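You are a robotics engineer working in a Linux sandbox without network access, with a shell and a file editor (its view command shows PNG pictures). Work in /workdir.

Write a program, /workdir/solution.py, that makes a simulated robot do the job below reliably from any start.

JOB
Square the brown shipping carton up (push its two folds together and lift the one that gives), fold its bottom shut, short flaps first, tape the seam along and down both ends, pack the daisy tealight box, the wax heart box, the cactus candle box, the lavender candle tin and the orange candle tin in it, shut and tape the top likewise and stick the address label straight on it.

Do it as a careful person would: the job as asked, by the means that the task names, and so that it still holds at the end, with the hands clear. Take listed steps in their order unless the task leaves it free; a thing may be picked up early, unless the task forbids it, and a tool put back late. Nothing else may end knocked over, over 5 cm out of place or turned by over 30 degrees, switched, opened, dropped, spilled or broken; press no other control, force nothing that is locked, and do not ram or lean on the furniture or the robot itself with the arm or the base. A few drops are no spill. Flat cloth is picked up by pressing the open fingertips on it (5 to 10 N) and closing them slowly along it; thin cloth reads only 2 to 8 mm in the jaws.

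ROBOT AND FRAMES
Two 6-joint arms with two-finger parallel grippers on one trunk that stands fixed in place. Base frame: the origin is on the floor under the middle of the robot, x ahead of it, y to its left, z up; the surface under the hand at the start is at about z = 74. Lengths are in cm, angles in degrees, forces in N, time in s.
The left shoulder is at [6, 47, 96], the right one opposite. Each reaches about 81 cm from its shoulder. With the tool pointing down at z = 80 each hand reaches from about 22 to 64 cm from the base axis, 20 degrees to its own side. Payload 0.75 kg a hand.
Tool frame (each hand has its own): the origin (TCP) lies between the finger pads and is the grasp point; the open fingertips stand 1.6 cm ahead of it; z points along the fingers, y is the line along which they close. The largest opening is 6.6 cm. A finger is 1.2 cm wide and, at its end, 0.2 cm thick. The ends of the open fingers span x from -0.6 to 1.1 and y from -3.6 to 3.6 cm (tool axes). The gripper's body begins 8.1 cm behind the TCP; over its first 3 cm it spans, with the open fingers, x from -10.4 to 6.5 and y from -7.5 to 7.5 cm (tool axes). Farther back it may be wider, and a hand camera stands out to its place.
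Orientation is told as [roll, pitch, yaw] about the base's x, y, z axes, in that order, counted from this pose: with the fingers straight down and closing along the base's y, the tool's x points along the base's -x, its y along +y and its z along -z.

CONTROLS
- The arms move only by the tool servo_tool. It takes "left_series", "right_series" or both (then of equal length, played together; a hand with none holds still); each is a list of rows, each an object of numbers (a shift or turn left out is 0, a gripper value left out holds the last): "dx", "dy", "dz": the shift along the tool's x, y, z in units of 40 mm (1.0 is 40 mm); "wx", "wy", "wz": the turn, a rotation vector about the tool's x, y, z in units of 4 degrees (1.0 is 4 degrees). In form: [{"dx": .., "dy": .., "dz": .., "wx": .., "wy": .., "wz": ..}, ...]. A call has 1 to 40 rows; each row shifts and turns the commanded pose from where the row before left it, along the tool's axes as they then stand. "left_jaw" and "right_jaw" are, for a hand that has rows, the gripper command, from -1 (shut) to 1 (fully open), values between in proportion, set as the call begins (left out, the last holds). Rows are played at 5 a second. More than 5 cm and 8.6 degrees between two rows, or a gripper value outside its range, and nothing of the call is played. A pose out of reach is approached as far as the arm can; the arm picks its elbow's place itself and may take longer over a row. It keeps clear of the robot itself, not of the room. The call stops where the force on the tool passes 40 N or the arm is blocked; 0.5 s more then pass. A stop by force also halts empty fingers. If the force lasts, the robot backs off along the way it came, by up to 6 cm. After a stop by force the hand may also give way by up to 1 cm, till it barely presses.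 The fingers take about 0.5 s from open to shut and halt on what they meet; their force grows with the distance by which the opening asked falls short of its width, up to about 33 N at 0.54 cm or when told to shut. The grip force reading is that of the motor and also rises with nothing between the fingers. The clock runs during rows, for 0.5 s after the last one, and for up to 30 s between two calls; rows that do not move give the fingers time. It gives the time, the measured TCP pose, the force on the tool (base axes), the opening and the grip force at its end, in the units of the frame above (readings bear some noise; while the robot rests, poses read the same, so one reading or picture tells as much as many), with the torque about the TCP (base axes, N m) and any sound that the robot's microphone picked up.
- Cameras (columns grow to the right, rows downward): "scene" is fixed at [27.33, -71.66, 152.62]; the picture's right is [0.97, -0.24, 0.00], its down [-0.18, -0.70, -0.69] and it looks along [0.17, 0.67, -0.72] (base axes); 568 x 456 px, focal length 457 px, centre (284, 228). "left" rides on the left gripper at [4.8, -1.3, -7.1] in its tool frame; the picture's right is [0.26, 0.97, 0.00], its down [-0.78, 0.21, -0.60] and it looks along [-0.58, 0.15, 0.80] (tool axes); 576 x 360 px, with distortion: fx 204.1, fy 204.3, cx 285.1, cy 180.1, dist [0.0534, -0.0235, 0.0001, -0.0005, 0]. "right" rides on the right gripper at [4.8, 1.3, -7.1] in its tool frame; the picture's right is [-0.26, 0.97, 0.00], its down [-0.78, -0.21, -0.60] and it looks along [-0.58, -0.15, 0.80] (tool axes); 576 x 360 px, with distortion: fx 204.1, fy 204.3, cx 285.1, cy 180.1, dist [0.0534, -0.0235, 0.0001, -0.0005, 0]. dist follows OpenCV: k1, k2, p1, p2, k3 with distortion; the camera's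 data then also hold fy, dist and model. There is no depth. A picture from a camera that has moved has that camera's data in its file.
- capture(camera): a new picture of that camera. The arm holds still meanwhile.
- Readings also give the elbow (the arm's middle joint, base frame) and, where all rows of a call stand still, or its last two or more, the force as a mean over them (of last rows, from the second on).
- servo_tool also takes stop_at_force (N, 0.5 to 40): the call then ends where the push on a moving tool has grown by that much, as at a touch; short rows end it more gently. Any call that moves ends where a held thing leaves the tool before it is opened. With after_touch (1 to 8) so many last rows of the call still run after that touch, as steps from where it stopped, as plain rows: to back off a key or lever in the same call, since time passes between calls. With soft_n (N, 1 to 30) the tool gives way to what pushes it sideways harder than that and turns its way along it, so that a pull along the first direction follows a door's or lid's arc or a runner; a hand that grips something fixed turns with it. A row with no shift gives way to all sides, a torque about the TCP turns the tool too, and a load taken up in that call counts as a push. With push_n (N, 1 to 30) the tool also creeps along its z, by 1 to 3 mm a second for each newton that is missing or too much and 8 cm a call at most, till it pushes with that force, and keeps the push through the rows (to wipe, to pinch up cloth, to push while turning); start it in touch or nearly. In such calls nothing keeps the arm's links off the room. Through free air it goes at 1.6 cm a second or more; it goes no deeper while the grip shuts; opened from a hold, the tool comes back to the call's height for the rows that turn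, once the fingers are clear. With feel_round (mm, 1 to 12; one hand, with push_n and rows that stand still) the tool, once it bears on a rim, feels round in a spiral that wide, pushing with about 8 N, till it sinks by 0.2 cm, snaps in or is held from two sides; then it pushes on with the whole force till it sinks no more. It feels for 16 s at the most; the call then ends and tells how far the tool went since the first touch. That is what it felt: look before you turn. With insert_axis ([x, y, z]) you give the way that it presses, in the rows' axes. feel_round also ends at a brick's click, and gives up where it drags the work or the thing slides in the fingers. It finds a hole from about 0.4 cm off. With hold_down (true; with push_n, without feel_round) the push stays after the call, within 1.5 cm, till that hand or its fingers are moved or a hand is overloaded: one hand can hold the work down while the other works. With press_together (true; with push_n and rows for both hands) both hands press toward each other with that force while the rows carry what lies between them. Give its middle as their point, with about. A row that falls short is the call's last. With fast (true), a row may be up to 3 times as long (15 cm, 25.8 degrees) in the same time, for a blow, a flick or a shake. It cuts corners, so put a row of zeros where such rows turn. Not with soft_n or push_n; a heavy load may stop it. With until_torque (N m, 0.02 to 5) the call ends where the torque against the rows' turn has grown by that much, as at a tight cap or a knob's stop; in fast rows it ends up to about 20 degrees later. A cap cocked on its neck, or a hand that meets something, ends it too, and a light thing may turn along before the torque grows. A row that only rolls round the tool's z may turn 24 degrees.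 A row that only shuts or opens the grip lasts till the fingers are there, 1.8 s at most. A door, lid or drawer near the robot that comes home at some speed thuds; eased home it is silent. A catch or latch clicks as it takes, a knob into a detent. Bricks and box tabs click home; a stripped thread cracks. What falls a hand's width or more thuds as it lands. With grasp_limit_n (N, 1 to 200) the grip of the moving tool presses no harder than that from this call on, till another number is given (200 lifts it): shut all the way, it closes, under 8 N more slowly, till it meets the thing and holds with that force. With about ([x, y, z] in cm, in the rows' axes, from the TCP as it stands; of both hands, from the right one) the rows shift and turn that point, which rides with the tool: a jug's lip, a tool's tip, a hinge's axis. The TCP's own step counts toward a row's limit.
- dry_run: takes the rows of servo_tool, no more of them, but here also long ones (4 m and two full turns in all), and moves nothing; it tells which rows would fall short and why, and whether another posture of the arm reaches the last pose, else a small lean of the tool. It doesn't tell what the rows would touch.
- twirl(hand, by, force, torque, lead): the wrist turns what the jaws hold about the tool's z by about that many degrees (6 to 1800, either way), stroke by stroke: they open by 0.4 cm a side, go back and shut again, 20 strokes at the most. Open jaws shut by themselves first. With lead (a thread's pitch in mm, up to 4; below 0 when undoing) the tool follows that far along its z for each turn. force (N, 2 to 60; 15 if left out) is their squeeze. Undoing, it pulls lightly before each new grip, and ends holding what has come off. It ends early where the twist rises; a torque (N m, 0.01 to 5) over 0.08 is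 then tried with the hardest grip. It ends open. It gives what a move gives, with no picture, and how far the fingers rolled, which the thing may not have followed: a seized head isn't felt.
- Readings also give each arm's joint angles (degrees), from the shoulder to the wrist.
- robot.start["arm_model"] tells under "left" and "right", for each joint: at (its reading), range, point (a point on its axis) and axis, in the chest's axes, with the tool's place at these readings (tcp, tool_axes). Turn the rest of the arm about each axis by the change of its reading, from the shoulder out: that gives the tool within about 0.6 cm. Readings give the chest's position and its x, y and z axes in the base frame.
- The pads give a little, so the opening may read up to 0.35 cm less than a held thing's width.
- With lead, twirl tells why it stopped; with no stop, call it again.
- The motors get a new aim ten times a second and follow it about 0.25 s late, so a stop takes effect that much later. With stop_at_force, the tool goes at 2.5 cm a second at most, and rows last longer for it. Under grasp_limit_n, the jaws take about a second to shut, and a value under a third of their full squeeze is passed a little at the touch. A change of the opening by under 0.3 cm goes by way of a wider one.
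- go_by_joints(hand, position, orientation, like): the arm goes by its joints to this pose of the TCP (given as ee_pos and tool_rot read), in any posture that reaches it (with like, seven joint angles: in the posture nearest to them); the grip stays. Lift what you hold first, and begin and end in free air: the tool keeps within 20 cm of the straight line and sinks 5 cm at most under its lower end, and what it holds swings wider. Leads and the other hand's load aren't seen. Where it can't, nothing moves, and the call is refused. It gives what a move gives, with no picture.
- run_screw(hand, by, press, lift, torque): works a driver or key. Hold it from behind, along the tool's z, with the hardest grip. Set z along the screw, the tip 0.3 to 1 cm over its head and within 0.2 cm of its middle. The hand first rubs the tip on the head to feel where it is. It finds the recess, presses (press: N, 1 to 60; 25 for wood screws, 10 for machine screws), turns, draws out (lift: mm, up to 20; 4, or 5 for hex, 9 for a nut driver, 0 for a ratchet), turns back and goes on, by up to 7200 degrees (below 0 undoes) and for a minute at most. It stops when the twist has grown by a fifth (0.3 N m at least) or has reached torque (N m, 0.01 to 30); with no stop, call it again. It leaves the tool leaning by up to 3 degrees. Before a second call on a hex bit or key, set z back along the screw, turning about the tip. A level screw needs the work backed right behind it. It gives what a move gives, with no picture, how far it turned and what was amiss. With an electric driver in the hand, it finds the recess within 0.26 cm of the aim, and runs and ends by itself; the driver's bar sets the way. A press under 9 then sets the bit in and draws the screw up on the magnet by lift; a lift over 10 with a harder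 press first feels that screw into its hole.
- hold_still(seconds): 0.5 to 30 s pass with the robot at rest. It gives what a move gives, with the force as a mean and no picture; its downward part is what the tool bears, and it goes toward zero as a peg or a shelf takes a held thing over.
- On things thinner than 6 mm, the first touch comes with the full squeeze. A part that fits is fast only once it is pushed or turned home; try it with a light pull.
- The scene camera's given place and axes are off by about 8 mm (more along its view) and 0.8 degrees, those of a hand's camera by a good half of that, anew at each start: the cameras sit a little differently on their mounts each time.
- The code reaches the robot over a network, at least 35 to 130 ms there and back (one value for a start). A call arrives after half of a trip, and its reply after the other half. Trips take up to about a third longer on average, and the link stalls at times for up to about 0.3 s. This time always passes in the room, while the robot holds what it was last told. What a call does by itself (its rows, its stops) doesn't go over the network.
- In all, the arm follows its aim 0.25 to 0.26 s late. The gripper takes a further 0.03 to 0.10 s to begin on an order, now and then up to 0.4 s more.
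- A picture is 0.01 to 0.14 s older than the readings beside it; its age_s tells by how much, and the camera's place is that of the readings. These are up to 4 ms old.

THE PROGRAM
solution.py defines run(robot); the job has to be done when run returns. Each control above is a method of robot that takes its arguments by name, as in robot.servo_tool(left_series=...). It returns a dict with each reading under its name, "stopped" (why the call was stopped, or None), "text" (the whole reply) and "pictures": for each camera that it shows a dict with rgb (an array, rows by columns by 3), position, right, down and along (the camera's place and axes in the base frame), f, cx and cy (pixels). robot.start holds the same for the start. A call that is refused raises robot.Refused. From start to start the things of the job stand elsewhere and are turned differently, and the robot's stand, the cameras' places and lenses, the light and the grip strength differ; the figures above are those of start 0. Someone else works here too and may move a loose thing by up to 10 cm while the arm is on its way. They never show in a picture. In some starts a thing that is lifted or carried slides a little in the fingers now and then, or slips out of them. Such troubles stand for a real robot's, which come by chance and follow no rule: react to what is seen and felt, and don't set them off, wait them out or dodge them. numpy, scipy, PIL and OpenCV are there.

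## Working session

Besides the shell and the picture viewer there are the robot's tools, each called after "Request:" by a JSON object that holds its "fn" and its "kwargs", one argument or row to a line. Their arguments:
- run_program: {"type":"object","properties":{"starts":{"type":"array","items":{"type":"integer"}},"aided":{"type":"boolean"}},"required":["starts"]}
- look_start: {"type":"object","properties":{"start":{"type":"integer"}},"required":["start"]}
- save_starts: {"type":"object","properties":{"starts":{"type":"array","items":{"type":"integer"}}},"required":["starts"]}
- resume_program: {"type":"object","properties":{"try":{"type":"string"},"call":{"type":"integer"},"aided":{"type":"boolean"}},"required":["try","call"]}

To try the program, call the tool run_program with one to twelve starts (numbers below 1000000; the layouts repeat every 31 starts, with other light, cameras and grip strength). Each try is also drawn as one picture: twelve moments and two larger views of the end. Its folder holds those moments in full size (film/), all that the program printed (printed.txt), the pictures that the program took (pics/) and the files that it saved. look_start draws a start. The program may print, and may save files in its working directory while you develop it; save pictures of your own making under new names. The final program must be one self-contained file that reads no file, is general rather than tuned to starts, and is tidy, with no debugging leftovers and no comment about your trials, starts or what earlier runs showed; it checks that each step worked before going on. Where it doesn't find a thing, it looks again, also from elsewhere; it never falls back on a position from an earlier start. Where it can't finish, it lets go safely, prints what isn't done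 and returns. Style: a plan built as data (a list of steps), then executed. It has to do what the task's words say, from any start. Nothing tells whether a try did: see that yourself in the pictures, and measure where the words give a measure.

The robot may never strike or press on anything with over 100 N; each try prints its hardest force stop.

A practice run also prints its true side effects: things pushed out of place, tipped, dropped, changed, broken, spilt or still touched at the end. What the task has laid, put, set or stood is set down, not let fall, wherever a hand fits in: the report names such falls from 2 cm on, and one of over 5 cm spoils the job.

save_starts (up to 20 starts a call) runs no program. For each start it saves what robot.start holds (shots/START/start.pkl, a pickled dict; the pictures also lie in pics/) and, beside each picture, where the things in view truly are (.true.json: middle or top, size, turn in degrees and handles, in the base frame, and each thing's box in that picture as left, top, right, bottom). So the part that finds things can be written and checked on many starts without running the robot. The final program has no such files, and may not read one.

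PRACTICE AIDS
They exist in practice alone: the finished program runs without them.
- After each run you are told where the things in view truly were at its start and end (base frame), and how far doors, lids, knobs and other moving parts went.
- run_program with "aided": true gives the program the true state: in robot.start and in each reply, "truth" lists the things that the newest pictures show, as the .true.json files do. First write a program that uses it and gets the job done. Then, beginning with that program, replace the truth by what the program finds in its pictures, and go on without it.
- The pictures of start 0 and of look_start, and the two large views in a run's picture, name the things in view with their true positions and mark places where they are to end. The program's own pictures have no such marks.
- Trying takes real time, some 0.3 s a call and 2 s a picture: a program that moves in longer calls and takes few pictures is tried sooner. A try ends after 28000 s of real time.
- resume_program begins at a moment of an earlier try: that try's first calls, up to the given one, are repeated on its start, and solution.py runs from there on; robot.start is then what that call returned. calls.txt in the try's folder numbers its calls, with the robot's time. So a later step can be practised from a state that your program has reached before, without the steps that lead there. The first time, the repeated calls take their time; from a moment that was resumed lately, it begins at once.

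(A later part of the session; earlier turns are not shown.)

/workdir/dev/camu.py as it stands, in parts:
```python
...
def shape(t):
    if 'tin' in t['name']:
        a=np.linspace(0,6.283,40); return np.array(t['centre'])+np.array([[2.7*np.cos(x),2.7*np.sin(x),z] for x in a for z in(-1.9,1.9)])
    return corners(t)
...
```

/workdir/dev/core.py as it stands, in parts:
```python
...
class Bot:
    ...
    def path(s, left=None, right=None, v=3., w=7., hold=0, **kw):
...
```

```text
truly, at the start (base frame, cm): brown shipping carton middle [49.4, -13.3, 74.2], turned -97.0 degrees; daisy tealight box middle [48.8, 23.9, 75.2], turned 166.0 degrees; brown shipping carton inside top [45.0, -12.7, 82.8], turned -97.0 degrees; wax heart box middle [30.3, 23.1, 75.3], turned -76.0 degrees; cactus candle box middle [40.4, 5.3, 76.0], turned 30.0 degrees; lavender candle tin middle [41.5, 14.6, 75.9], turned -127.0 degrees; orange candle tin middle [61.2, 24.4, 75.9], turned -178.0 degrees; address label middle [55.6, 11.6, 81.5], turned -120.0 degrees; brown shipping carton left bottom flap middle [41.0, -8.7, 74.9], turned to 0.0 degrees (shut 90.0, open 0.0); brown shipping carton front bottom flap middle [40.1, -12.1, 74.2], turned to 0.0 degrees (shut 90.0, open 0.0); label feeder middle [57.8, 10.3, 77.7], turned -120.0 degrees; brown shipping carton left wall middle [49.9, -9.8, 74.9], turned to 2.0 degrees (shut 90.0, open 0.0); brown shipping carton back bottom flap middle [37.9, -29.0, 75.2], turned to 0.0 degrees (shut 90.0, open 0.0); brown shipping carton right bottom flap middle [37.9, -32.5, 74.5], turned to -0.0 degrees (shut 90.0, open 0.0); brown shipping carton back wall middle [47.2, -30.2, 75.2], turned to 178.0 degrees (shut 90.0, open 0.0); brown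 shipping carton left top flap middle [58.8, -11.0, 74.9], turned to 0.0 degrees (shut 90.0, open 0.0)
truly, at the end (base frame, cm): brown shipping carton middle [47.3, -11.7, 79.2], turned -50.0 degrees; address label middle [36.5, -18.6, 84.5], turned -140.0 degrees; brown shipping carton back top flap middle [37.4, -20.3, 84.3], turned to 90.2 degrees (shut 90.0, open 0.0); brown shipping carton left top flap middle [35.7, -11.4, 83.9], turned to 90.0 degrees (shut 90.0, open 0.0); brown shipping carton back wall middle [34.2, -23.1, 79.2], turned to 90.3 degrees (shut 90.0, open 0.0); brown shipping carton front top flap middle [44.0, -14.5, 84.3], turned to 90.2 degrees (shut 90.0, open 0.0); brown shipping carton left wall middle [32.8, -8.1, 79.2], turned to 89.7 degrees (shut 90.0, open 0.0); brown shipping carton right top flap middle [45.8, -23.4, 83.9], turned to 90.0 degrees (shut 90.0, open 0.0); brown shipping carton right wall middle [48.6, -26.7, 79.2], turned to 89.7 degrees (shut 90.0, open 0.0)
truly, parts that move: brown shipping carton left bottom flap turns from 90 (shut) to 0 (open) degrees: 0 at the start, 0 to 142.3 on the way, 89.7 at the end; brown shipping carton front bottom flap turns from 90 (shut) to 0 (open) degrees: 0 at the start, 0 to 90.5 on the way, 90 at the end; brown shipping carton left wall turns from 90 (shut) to 0 (open) degrees: 2 at the start, 2 to 135 on the way, 89.7 at the end; brown shipping carton back bottom flap turns from 90 (shut) to 0 (open) degrees: 0 at the start, 0 to 90.4 on the way, 90 at the end; brown shipping carton right bottom flap turns from 90 (shut) to 0 (open) degrees: -0 at the start, -0 to 154.9 on the way, 89.8 at the end; brown shipping carton back wall turns from 90 (shut) to 0 (open) degrees: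 178 at the start, 45 to 178 on the way, 90.3 at the end; brown shipping carton left top flap turns from 90 (shut) to 0 (open) degrees: 0 at the start, 0 to 141.6 on the way, 90 at the end; brown shipping carton front top flap turns from 90 (shut) to 0 (open) degrees: 0 at the start, -85.9 to 90.3 on the way, 90.2 at the end
The carton is packed, taped and labelled.

start 231: the program ran to its end; ended at 1467 s after 691 calls; force stops 0; side effects: none; picture: runs/112_start231/film.png
truly, at the start (base frame, cm): daisy tealight box middle [45.5, 15.8, 75.2], turned -99.0 degrees; brown shipping carton inside top [45.3, -13.5, 82.8], turned -90.0 degrees; wax heart box middle [35.3, 12.9, 75.3], turned -177.0 degrees; cactus candle box middle [36.2, 2.5, 76.0], turned 97.0 degrees; lavender candle tin middle [46.1, 6.7, 75.9], turned 81.0 degrees; orange candle tin middle [55.8, 20.7, 75.9], turned 57.0 degrees; address label middle [60.8, 8.0, 81.5], turned -90.0 degrees; brown shipping carton front bottom flap middle [40.4, -13.5, 74.2], turned to 0.0 degrees (shut 90.0, open 0.0); brown shipping carton left bottom flap middle [40.8, -10.0, 74.9], turned to 0.0 degrees (shut 90.0, open 0.0); brown shipping carton back bottom flap middle [40.4, -30.5, 75.2], turned to 0.0 degrees (shut 90.0, open 0.0); brown shipping carton left wall middle [49.8, -10.0, 74.9], turned to 2.0 degrees (shut 90.0, open 0.0); brown shipping carton right bottom flap middle [40.8, -34.0, 74.5], turned to -0.0 degrees (shut 90.0, open 0.0); brown shipping carton back wall middle [49.8, -30.5, 75.2], turned to 178.0 degrees (shut 90.0, open 0.0); brown shipping carton right wall middle [49.8, -34.0, 74.5], turned to 2.0 degrees (shut 90.0, open 0.0); brown shipping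 carton left top flap middle [58.8, -10.0, 74.9], turned to 0.0 degrees (shut 90.0, open 0.0); brown shipping carton front top flap middle [59.2, -13.5, 74.2], turned to 0.0 degrees (shut 90.0, open 0.0)
truly, at the end (base frame, cm): brown shipping carton middle [46.8, -11.0, 79.2], turned -49.0 degrees; address label middle [36.1, -18.1, 84.5], turned -139.0 degrees; brown shipping carton back top flap middle [37.0, -19.6, 84.3], turned to 90.3 degrees (shut 90.0, open 0.0); brown shipping carton right top flap middle [45.4, -22.6, 83.9], turned to 90.0 degrees (shut 90.0, open 0.0); brown shipping carton back wall middle [33.7, -22.5, 79.2], turned to 90.3 degrees (shut 90.0, open 0.0); brown shipping carton left top flap middle [35.1, -10.8, 83.9], turned to 90.0 degrees (shut 90.0, open 0.0); brown shipping carton front top flap middle [43.5, -13.8, 84.3], turned to 90.2 degrees (shut 90.0, open 0.0); brown shipping carton right wall middle [48.3, -25.9, 79.2], turned to 89.7 degrees (shut 90.0, open 0.0); brown shipping carton left wall middle [32.2, -7.5, 79.2], turned to 89.7 degrees (shut 90.0, open 0.0)
truly, parts that move: brown shipping carton front bottom flap turns from 90 (shut) to 0 (open) degrees: 0 at the start, 0 to 90.5 on the way, 90 at the end; brown shipping carton left bottom flap turns from 90 (shut) to 0 (open) degrees: 0 at the start, 0 to 147 on the way, 89.8 at the end; brown shipping carton back bottom flap turns from 90 (shut) to 0 (open) degrees: 0 at the start, 0 to 90.4 on the way, 90 at the end; brown shipping carton left wall turns from 90 (shut) to 0 (open) degrees: 2 at the start, 2 to 135 on the way, 89.7 at the end; brown shipping carton right bottom flap turns from 90 (shut) to 0 (open) degrees: -0 at the start, -0 to 154.4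 on the way, 89.8 at the end; brown shipping carton back wall turns from 90 (shut) to 0 (open) degrees: 178 at the start, 45 to 178 on the way, 90.3 at the end; brown shipping carton right wall turns from 90 (shut) to 0 (open) degrees: 2 at the start, 2 to 135 on the way, 89.7 at the end; brown shipping carton left top flap turns from 90 (shut) to 0 (open) degrees: 0 at the start, 0 to 141.6 on the way, 90 at the end
Could not pack the daisy tealight box: the daisy tealight box has been moved.
The carton is packed, taped and labelled.

start 232: the program ran to its end; ended at 1332 s after 631 calls; force stops 0; side effects: none; picture: runs/112_start232/film.png
truly, at the start (base frame, cm): brown shipping carton middle [44.8, -8.5, 74.2], turned -90.0 degrees; daisy tealight box middle [40.3, 22.0, 75.2], turned -87.0 degrees; brown shipping carton inside top [40.3, -8.5, 82.8], turned -90.0 degrees; wax heart box middle [60.1, 25.5, 75.3], turned 102.0 degrees; cactus candle box middle [29.1, 11.9, 76.0], turned 106.0 degrees; lavender candle tin middle [46.3, 12.2, 75.9], turned 54.0 degrees; orange candle tin middle [48.9, 26.7, 75.9], turned 84.0 degrees; address label middle [55.8, 13.0, 81.5], turned -90.0 degrees; brown shipping carton left bottom flap middle [35.8, -5.0, 74.9], turned to 0.0 degrees (shut 90.0, open 0.0); brown shipping carton front bottom flap middle [35.4, -8.5, 74.2], turned to 0.0 degrees (shut 90.0, open 0.0); label feeder middle [58.4, 13.0, 77.7], turned -90.0 degrees; brown shipping carton left wall middle [44.8, -5.0, 74.9], turned to 2.0 degrees (shut 90.0, open 0.0); brown shipping carton back bottom flap middle [35.4, -25.5, 75.2], turned to 0.0 degrees (shut 90.0, open 0.0); brown shipping carton right bottom flap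 middle [35.8, -29.0, 74.5], turned to -0.0 degrees (shut 90.0, open 0.0); brown shipping carton back wall middle [44.8, -25.5, 75.2], turned to 178.0 degrees (shut 90.0, open 0.0); brown shipping carton left top flap middle [53.8, -5.0, 74.9], turned to 0.0 degrees (shut 90.0, open 0.0)
truly, at the end (base frame, cm): brown shipping carton middle [46.8, -11.4, 79.2], turned -48.0 degrees; address label middle [36.3, -18.5, 84.5], turned -138.0 degrees; brown shipping carton back top flap middle [37.1, -20.1, 84.3], turned to 90.2 degrees (shut 90.0, open 0.0); brown shipping carton left top flap middle [35.1, -11.3, 83.9], turned to 90.0 degrees (shut 90.0, open 0.0); brown shipping carton back wall middle [33.9, -23.0, 79.2], turned to 90.3 degrees (shut 90.0, open 0.0); brown shipping carton front top flap middle [43.6, -14.3, 84.3], turned to 90.2 degrees (shut 90.0, open 0.0); brown shipping carton left wall middle [32.2, -8.1, 79.2], turned to 89.7 degrees (shut 90.0, open 0.0); brown shipping carton right top flap middle [45.5, -23.1, 83.9], turned to 90.0 degrees (shut 90.0, open 0.0); brown shipping carton right wall middle [48.4, -26.3, 79.2], turned to 89.7 degrees (shut 90.0, open 0.0)
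truly, parts that move: brown shipping carton left bottom flap turns from 90 (shut) to 0 (open) degrees: 0 at the start, 0 to 150.8 on the way, 89.7 at the end; brown shipping carton front bottom flap turns from 90 (shut) to 0 (open) degrees: 0 at the start, 0 to 90.4 on the way, 90 at the end; brown shipping carton left wall turns from 90 (shut) to 0 (open) degrees: 2 at the start, 2 to 135 on the way, 89.7 at the end; brown shipping carton back bottom flap turns from 90 (shut) to 0 (open) degrees: 0 at the start, 0 to 90.4 on the way, 90 at the end; brown shipping carton right bottom flap turns from 90 (shut) to 0 (open) degrees: -0 at the start, -0 to 155.6 on the way, 89.7 at the end; brown shipping carton back wall turns from 90 (shut) to 0 (open) degrees: 178 at the start, 45 to 178 on the way, 90.3 at the end; brown shipping carton left top flap turns from 90 (shut) to 0 (open) degrees: 0 at the start, 0 to 141.3 on the way, 90 at the end; brown shipping carton right wall turns from 90 (shut) to 0 (open) degrees: 2 at the start, 2 to 135 on the way, 89.7 at the end
The carton is packed, taped and labelled.
```

```bash
cd /workdir && cat dev/proof.py && python3 dev/proof.py 112 0 6 tmp/a.png; python3 dev/proof.py 112 6 12 tmp/b.png
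```

```text
"""proof.py prefix first last: for clean runs: bottom seam + ends, goods inside, top ends, label"""
import sys,glob,os,cv2,numpy as np
rows=[]
for d in sorted(glob.glob(f'/workdir/runs/{sys.argv[1]}*'))[int(sys.argv[2]):int(sys.argv[3])]:
    pics=sorted(glob.glob(d+'/pics/*.png'),key=lambda f:int(os.path.basename(f).split('_')[0]))[3:]
    groups=[];k=0;new=True;moves=0
    for l in open(d+'/calls.txt'):
        if l.split()[3]=='capture':
            if new: groups.append([moves,[]])
            groups[-1][1].append(pics[k]);k+=1;new=False;moves=0
        else: new=True;moves+=1
    kind=[''.join(os.path.basename(f).split('_')[1][0] for f in g) for _,g in groups]
    ends=[i for i,c in enumerate(kind) if c=='lr' and any(groups[j][0]>22 for j in range(i))]
    def crop(f,x0,y0,x1,y1,w=230,h=170): return cv2.resize(cv2.imread(f)[y0:y1,x0:x1],(w,h),interpolation=cv2.INTER_AREA)
    def count(f):
        h=cv2.cvtColor(cv2.imread(f),cv2.COLOR_BGR2HSV)[40:250,150:430]
        return ((h[...,0]>122)&(h[...,0]<155)&(h[...,1]>50)&(h[...,2]>30)).sum()
    b,t=ends[0],ends[-1]
    cands=[f for _,g in groups[b:t] for f in g if 'scene' not in f]
    inside=[f for f in cands[-26:] if count(f)>250]
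    inside=inside[-3] if len(inside)>2 else cands[-20]
    row=[crop(groups[b-1][1][0],150,140,400,350)]+[crop(f,150,20,430,230) for f in groups[b][1]]+[crop(inside,130,20,450,260)]
    row+=[crop(f,150,20,430,230) for f in groups[t][1]]+[crop(sorted(glob.glob(d+'/film/*.png'))[-1],130,190,350,360)]
    o=np.hstack(row); o=np.uint8(255*(o/255.)**0.7); cv2.putText(o,os.path.basename(d),(3,12),0,.45,(255,0,0)); rows.append(o)
cv2.imwrite(sys.argv[4] if len(sys.argv)>4 else '/workdir/tmp/a.png',np.vstack(rows))
```

View /workdir/tmp/a.png

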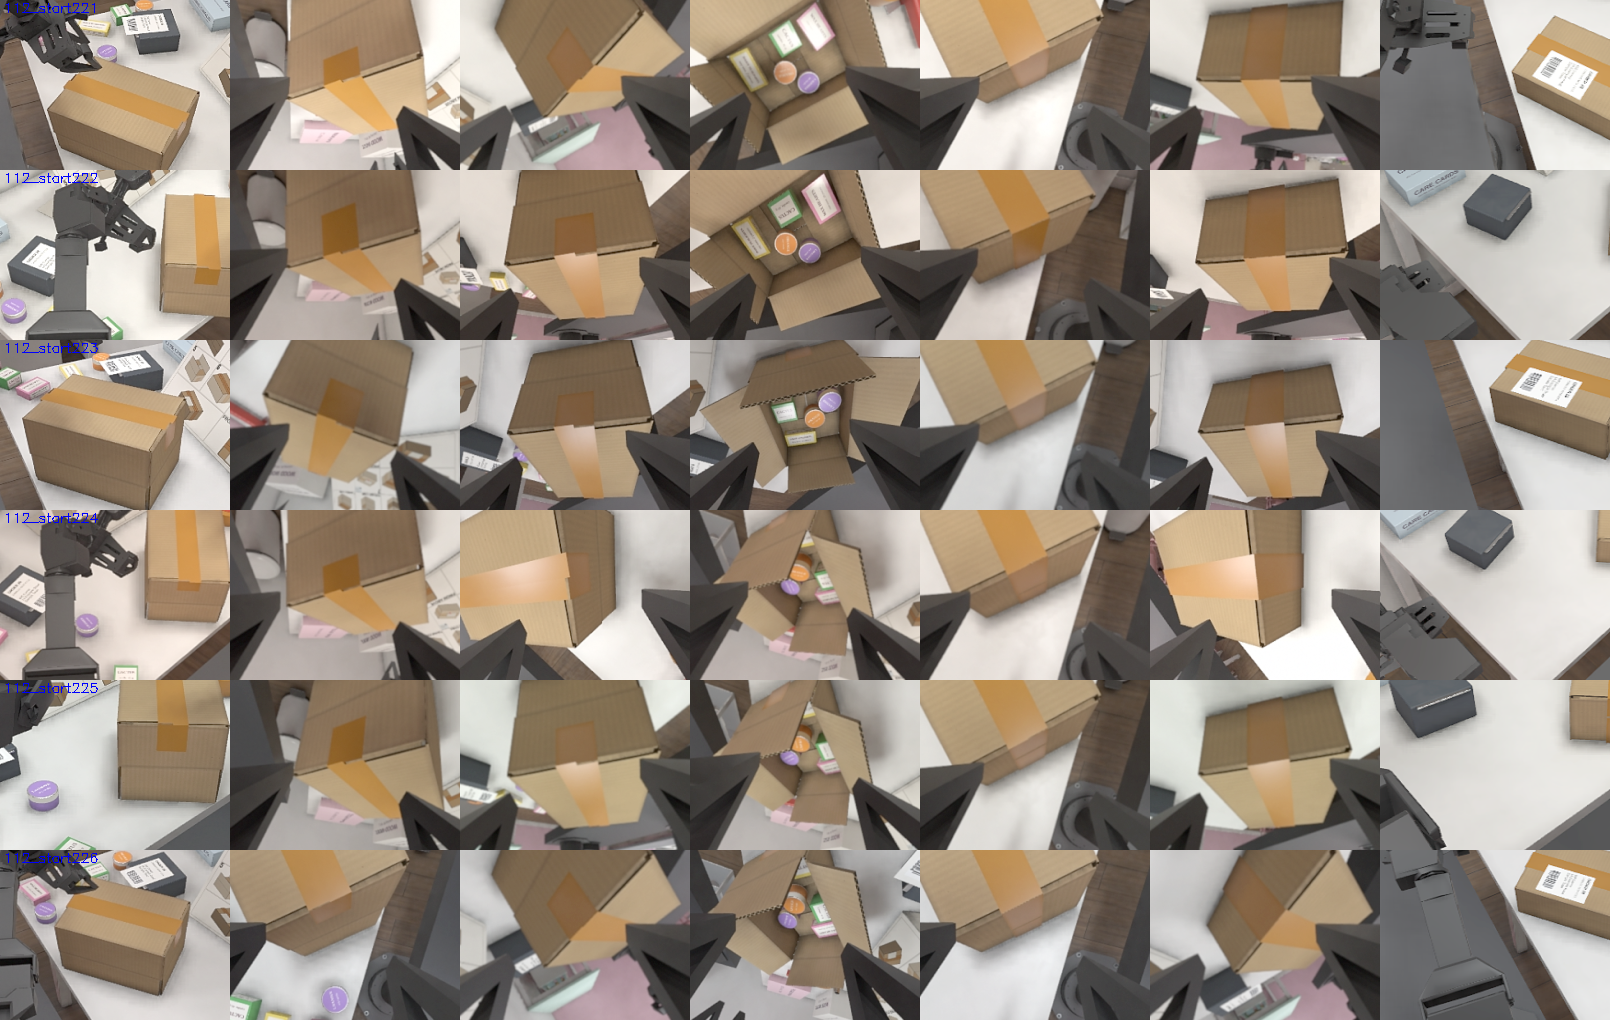

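View /workdir/tmp/b.png

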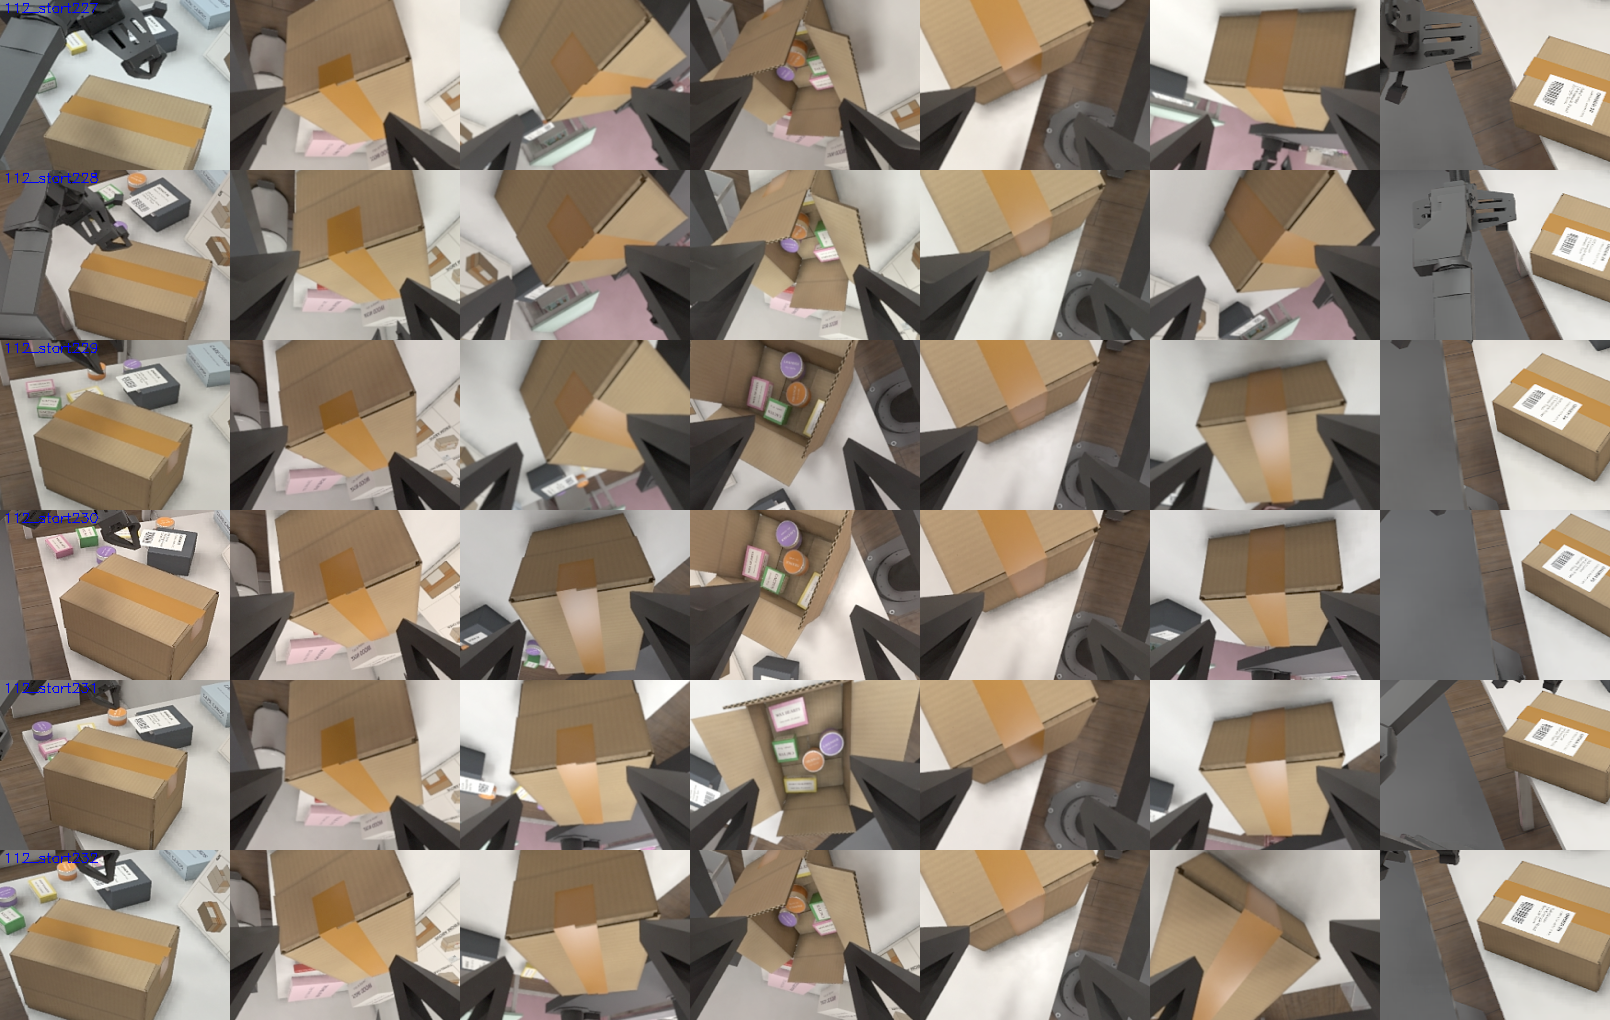

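```bash
cd /workdir && python3 - <<'E'
import glob,os,cv2,numpy as np
def score(f):
    h=cv2.cvtColor(cv2.imread(f),cv2.COLOR_BGR2HSV)[20:260,130:450].astype(int)
    H,S,V=h[...,0],h[...,1],h[...,2]
    pur=((H>122)&(H<150)&(S>50)&(V>30)).sum(); gr=((H>45)&(H<80)&(S>70)&(V>25)).sum()
    return min(pur,gr*2)
rows=[]
for s in (223,224,225,226,227,228,232):
    d=f'runs/112_start{s}'
    pics=sorted(glob.glob(d+'/pics/*.png'),key=lambda f:int(os.path.basename(f).split('_')[0]))[3:]
    groups=[];k=0;new=True;moves=0
    for l in open(d+'/calls.txt'):
        if l.split()[3]=='capture':
            if new: groups.append([moves,[]])
            groups[-1][1].append(pics[k]);k+=1;new=False;moves=0
        else: new=True;moves+=1
    kind=[''.join(os.path.basename(f).split('_')[1][0] for f in g) for _,g in groups]
    ends=[i for i,c in enumerate(kind) if c=='lr' and any(groups[j][0]>22 for j in range(i))]
    c=[f for _,g in groups[ends[0]:ends[-1]] for f in g if 'scene' not in f]
    c=[f for f in c[-34:] if score(f)>120][-7:]
    row=[cv2.resize(cv2.imread(f)[20:260,130:450],(230,172),interpolation=cv2.INTER_AREA) for f in c]
    row+=[row[0]*0]*(7-len(row))
    o=np.uint8(255*(np.hstack(row)/255.)**0.7); cv2.putText(o,str(s),(3,14),0,.5,(255,0,0),2); rows.append(o)
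cv2.imwrite('tmp/a.png',np.vstack(rows))
ims=[]
for s in range(221,233):
    o=cv2.resize(cv2.imread(sorted(glob.glob(f'runs/112_start{s}/film/*.png'))[-1]),(426,342),interpolation=cv2.INTER_AREA); cv2.putText(o,str(s),(3,30),0,.6,(255,0,0),2); ims.append(o)
cv2.imwrite('tmp/b.png',np.vstack([np.hstack(ims[i:i+4]) for i in (0,4,8)]))
E
```

```text
(no output)
```

View /workdir/tmp/a.png

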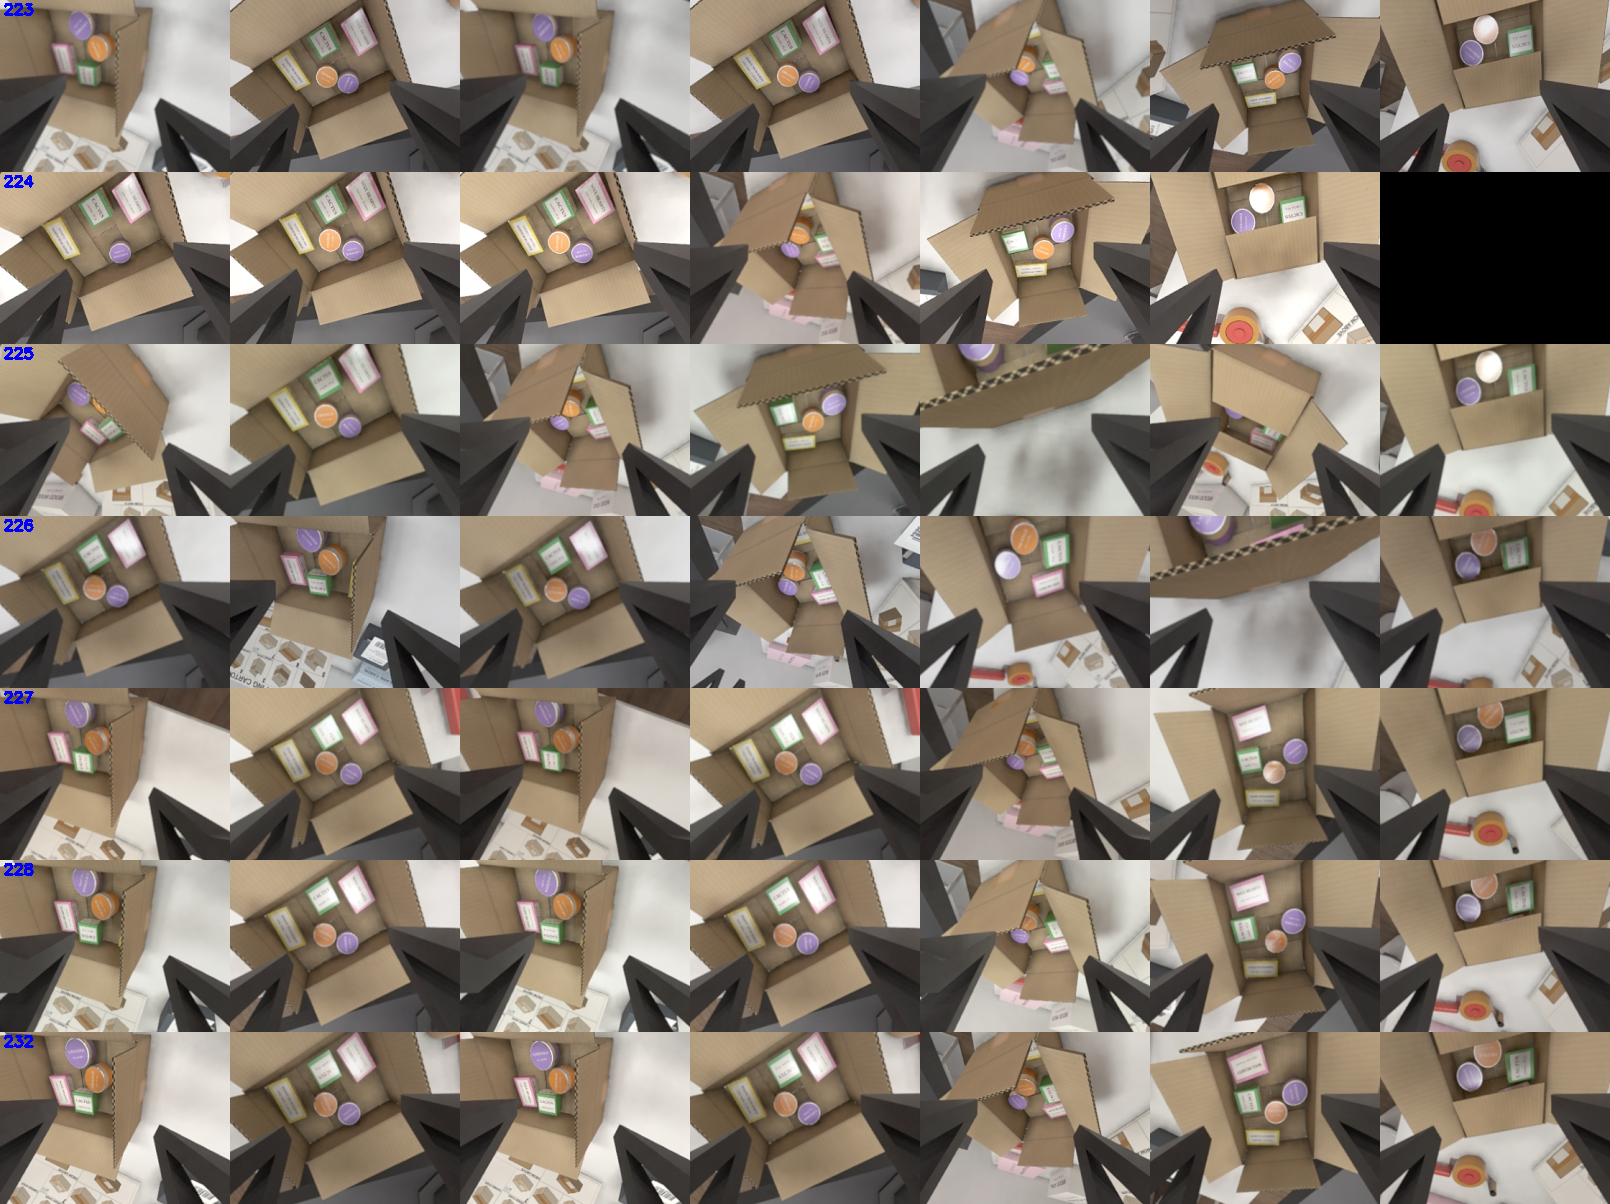

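View /workdir/tmp/b.png

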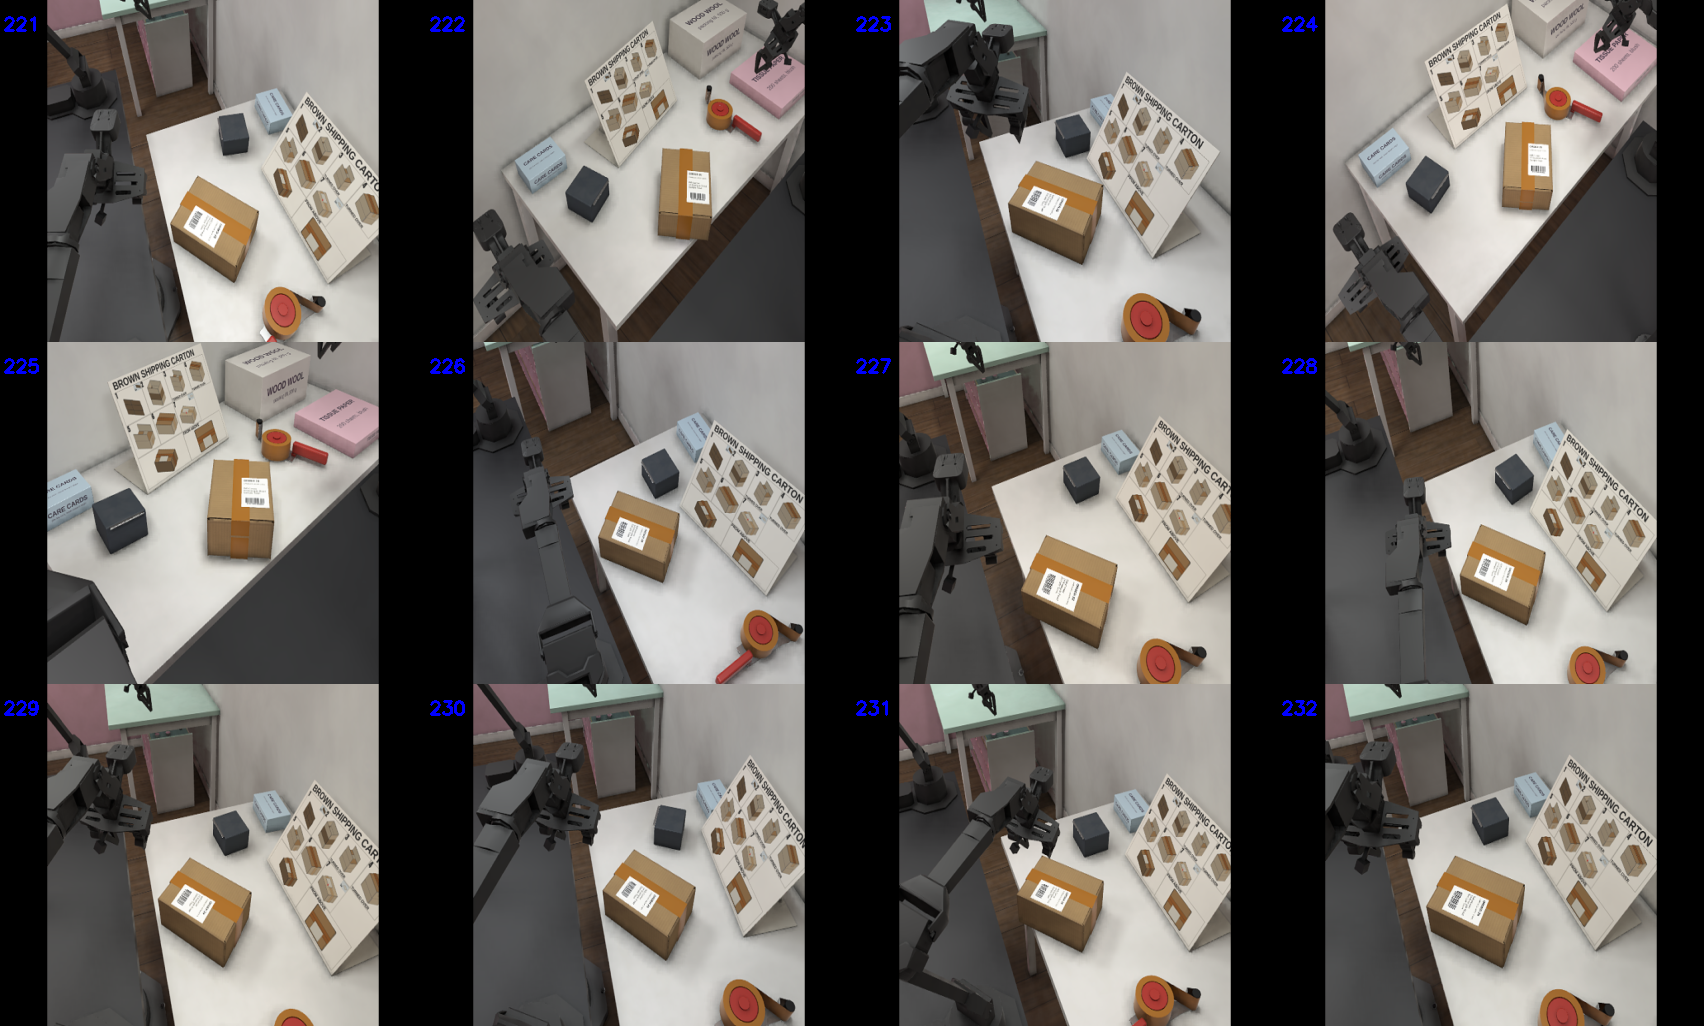

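```bash
cd /workdir && cmp solution.py tmp/clean_112.py && echo same; ls runs/112_start221; grep -n "^import\|^from" solution.py; grep -n -i -E "trial|start [0-9]|earlier run|debug|TODO" solution.py; sed -n '/^PLAN/,$p' solution.py | head -130; python3 - <<'E'
import cv2,glob,os,numpy as np
d='runs/112_start221'
sc=sorted(glob.glob(d+'/pics/*scene.png'),key=lambda f:int(os.path.basename(f).split('_')[0]))
e=cv2.imread(sorted(glob.glob(d+'/film/*.png'))[-1]); a=cv2.imread(sc[0]); b=cv2.imread(sc[-1])
h=456
cv2.imwrite('tmp/a.png',np.hstack([cv2.resize(i,(int(i.shape[1]*h/i.shape[0]),h)) for i in (a,b,e)]))
E
```

```text
same
calls.txt
film
film.png
pics
printed.txt
solution.py
5:import copy
6:import functools
7:import itertools
8:from dataclasses import dataclass, field, replace
10:import cv2
11:import numpy as np
12:from scipy.ndimage import map_coordinates
13:from scipy.spatial.distance import cdist
14:from scipy.spatial.transform import Rotation
PLAN = [
    Step("calibrate the arms on the flat carton", learn_arms),
    Step("find the things on the table", survey_table),
    Step("make room for the carton", make_room),
    Step("lay the flat carton within reach", slide_flat_carton, back=1),
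    Step("square the carton up", square_up, back=2),
    Step("stand the carton bottom up", stand_bottom_up, back=3),
    Step("fold the bottom's short flaps", fold_short_flaps, (148,)),
    Step("fold the bottom's long flaps", fold_long_flaps),
    Step("tape the bottom", tape_seam, back=1),
    Step("put the tape gun back", return_gun, needed=False),
    Step("check the bottom's tape", check_tape, back=3),
    Step("turn the carton upright", turn_upright),
    Step("open the top wide", open_wide),
    Step("pack the daisy tealight box", pack, (0, Berth((1.5, -2.8), (2.8, -2.8), (9.5, -3), -90, (17,)))),
    Step("pack the wax heart box", pack, (1, Berth((-1.5, -2.8), (-2.8, -2.8), (-9.5, -3), -90, (17,)))),
    Step("pack the cactus candle box", pack, (2, Berth((-1.8, -4.4), (-1.8, -5.2), (-1.5, -5.2), -90, (18,)))),
    Step("pack the lavender candle tin", pack, (3, Berth((-1.9, 4.5), (-1.9, 5.1), (-1.6, 5.3), 90, (18,)))),
    Step("pack the orange candle tin", pack, (4, Berth((3.2, 0.7), (2.5, 0.7), (1.8, 0.8), 90, (7, 14)))),
    Step("bring the carton back to its working place", bring_to, (WORKING_PLACE,)),
    Step("fold the top's short flaps", fold_short_flaps, (141,)),
    Step("fold the top's long flaps", fold_long_flaps),
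    Step("tape the top", tape_seam, back=1),
    Step("put the tape gun back", return_gun, needed=False),
    Step("check the top's tape", check_tape, back=3),
    Step("take the address label", take_label),
    Step("lay the address label on the carton", lay_label, back=1),
    Step("press the address label on", press_label),
    Step("take the hands clear", clear_hands),
]


TRIES = 5
ESCAPES = unit(lattice((-1, 0, 1), (-1, 0, 1), (0.3, 1.2, 4)))


def part_hands(job):
    """If the carton is caught between the hands, ease them apart."""
    body = job.body
    if job.carton and not job.held and all(body.clearance(arm, arm.q[None], job.carton.blocks(), arm.opening)[0] < 1
                                           for arm in body.arms):
        apart = 2 * unit((job.left.pose.p - job.right.pose.p) * (1, 1, 0))
        body.together({arm: arm.pose.shifted(-arm.sign * apart) for arm in body.arms}, speed=1.5)


def back_off(job, arm):
    """Take a hand out into free air, each time in the direction that gains the most room."""
    body, obstacles = job.body, job.obstacles()
    for _ in range(5):
        if body.clearance(arm, arm.q[None], obstacles, arm.opening)[0] > 2:
            break
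        q, stretch = arm.solve(arm.pose.p + ESCAPES[:, None] * vec(1.5, 3, 4.5)[:, None], arm.pose.R)
        room = body.clearance(arm, q.reshape(-1, 6), obstacles, arm.opening).reshape(stretch.shape)
        beyond = (stretch > REACH - 0.1) | ((q < JOINT_LOW) | (q > JOINT_HIGH)).any(-1)
        merit = (np.minimum(room, 3) - 20 * beyond).mean(1) + ESCAPES[:, 2]
        body.move(arm, arm.pose.shifted(4.5 * ESCAPES[merit.argmax()]))
    body.anchor(arm)


def let_go(job, arm):
    """Set down what a hand holds, unless it has slipped out. The sticky label is kept."""
    thing = job.held.get(arm, job.label)
    if thing is job.label:
        return
    try:
        if job.body.width(arm) > 1:
            put_back(job, arm)
    finally:
        if job.body.width(arm) <= 1:
            thing.pose = level(*arm.pose.p[:2], TABLE + thing.height, thing.pose.yaw)
            release(job, arm, arm.pose)


def take_stock(job):
    if job.calibrated:
        job.survey_carton()
        survey_table(job)


def attempt(job, what, action, *arguments):
    """Tells whether an action has worked. A ValueError comes from a search that is left without any option."""
    try:
        action(job, *arguments)
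    except (Trouble, job.body.robot.Refused, ValueError) as trouble:
        print(f"Could not {what}: {trouble}.")
        return False
    return True


def recover(job):
    attempt(job, "let go of the carton", part_hands)
    job.carton = job.carton and job.carton.released()
    for action in (back_off, let_go):
        for arm in (job.right, job.left):
            attempt(job, f"free the {arm.name} hand", action, arm)
    attempt(job, "see how things stand", take_stock)


def execute(job, plan):
    """Carry out the steps; returns those that are not done."""
    index, troubles, left_out = 0, [0] * len(plan), []
    while index < len(plan):
        step = plan[index]
        if attempt(job, step.what, step.action, *step.arguments):
            index += 1
            continue
        recover(job)
        troubles[index] += 1
        if troubles[index] < TRIES:
            index -= step.back
        elif step.needed:
            break
        else:
            left_out.append(step)
            index += 1
    return left_out + plan[index:]


def run(robot):
    job = Job(robot)
    undone = execute(job, PLAN)
    if undone:
        for arm in list(job.held):
            attempt(job, f"set the {job.held[arm].name} down", put_back, arm)
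        attempt(job, "take the hands clear", clear_hands)
        print("Not done: " + "; ".join(step.what for step in undone) + ".")
    else:
        print("The carton is packed, taped and labelled.")
```

View /workdir/tmp/a.png

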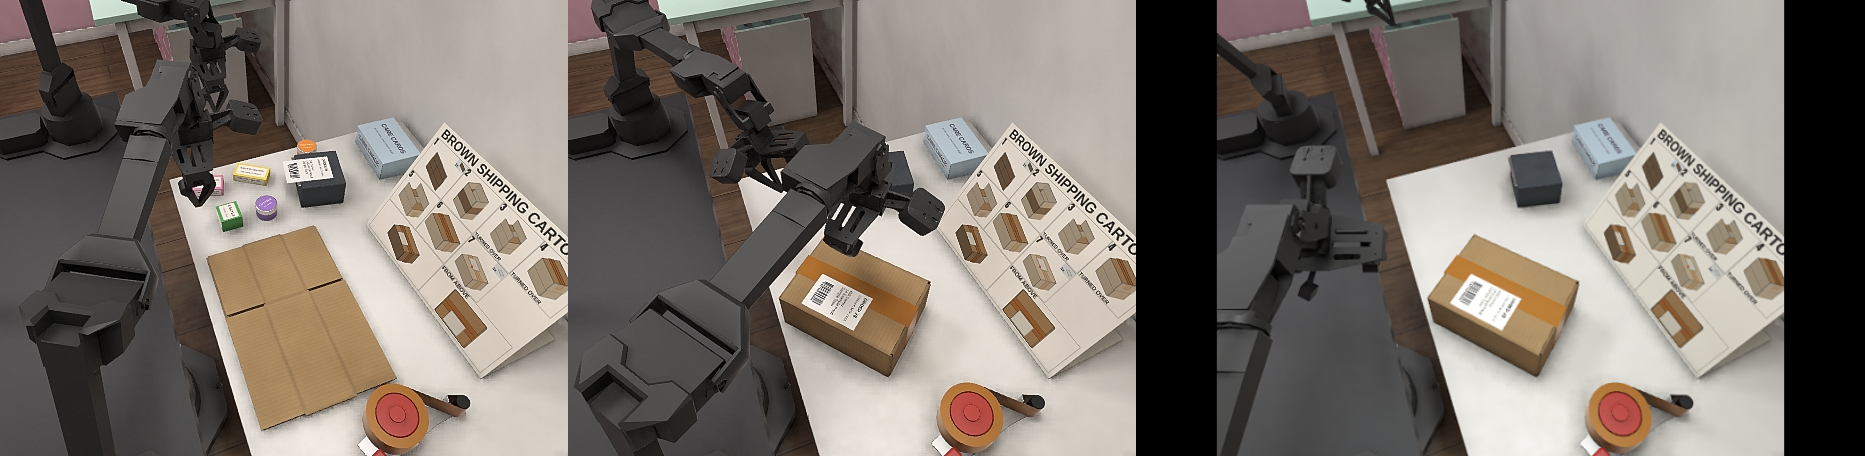

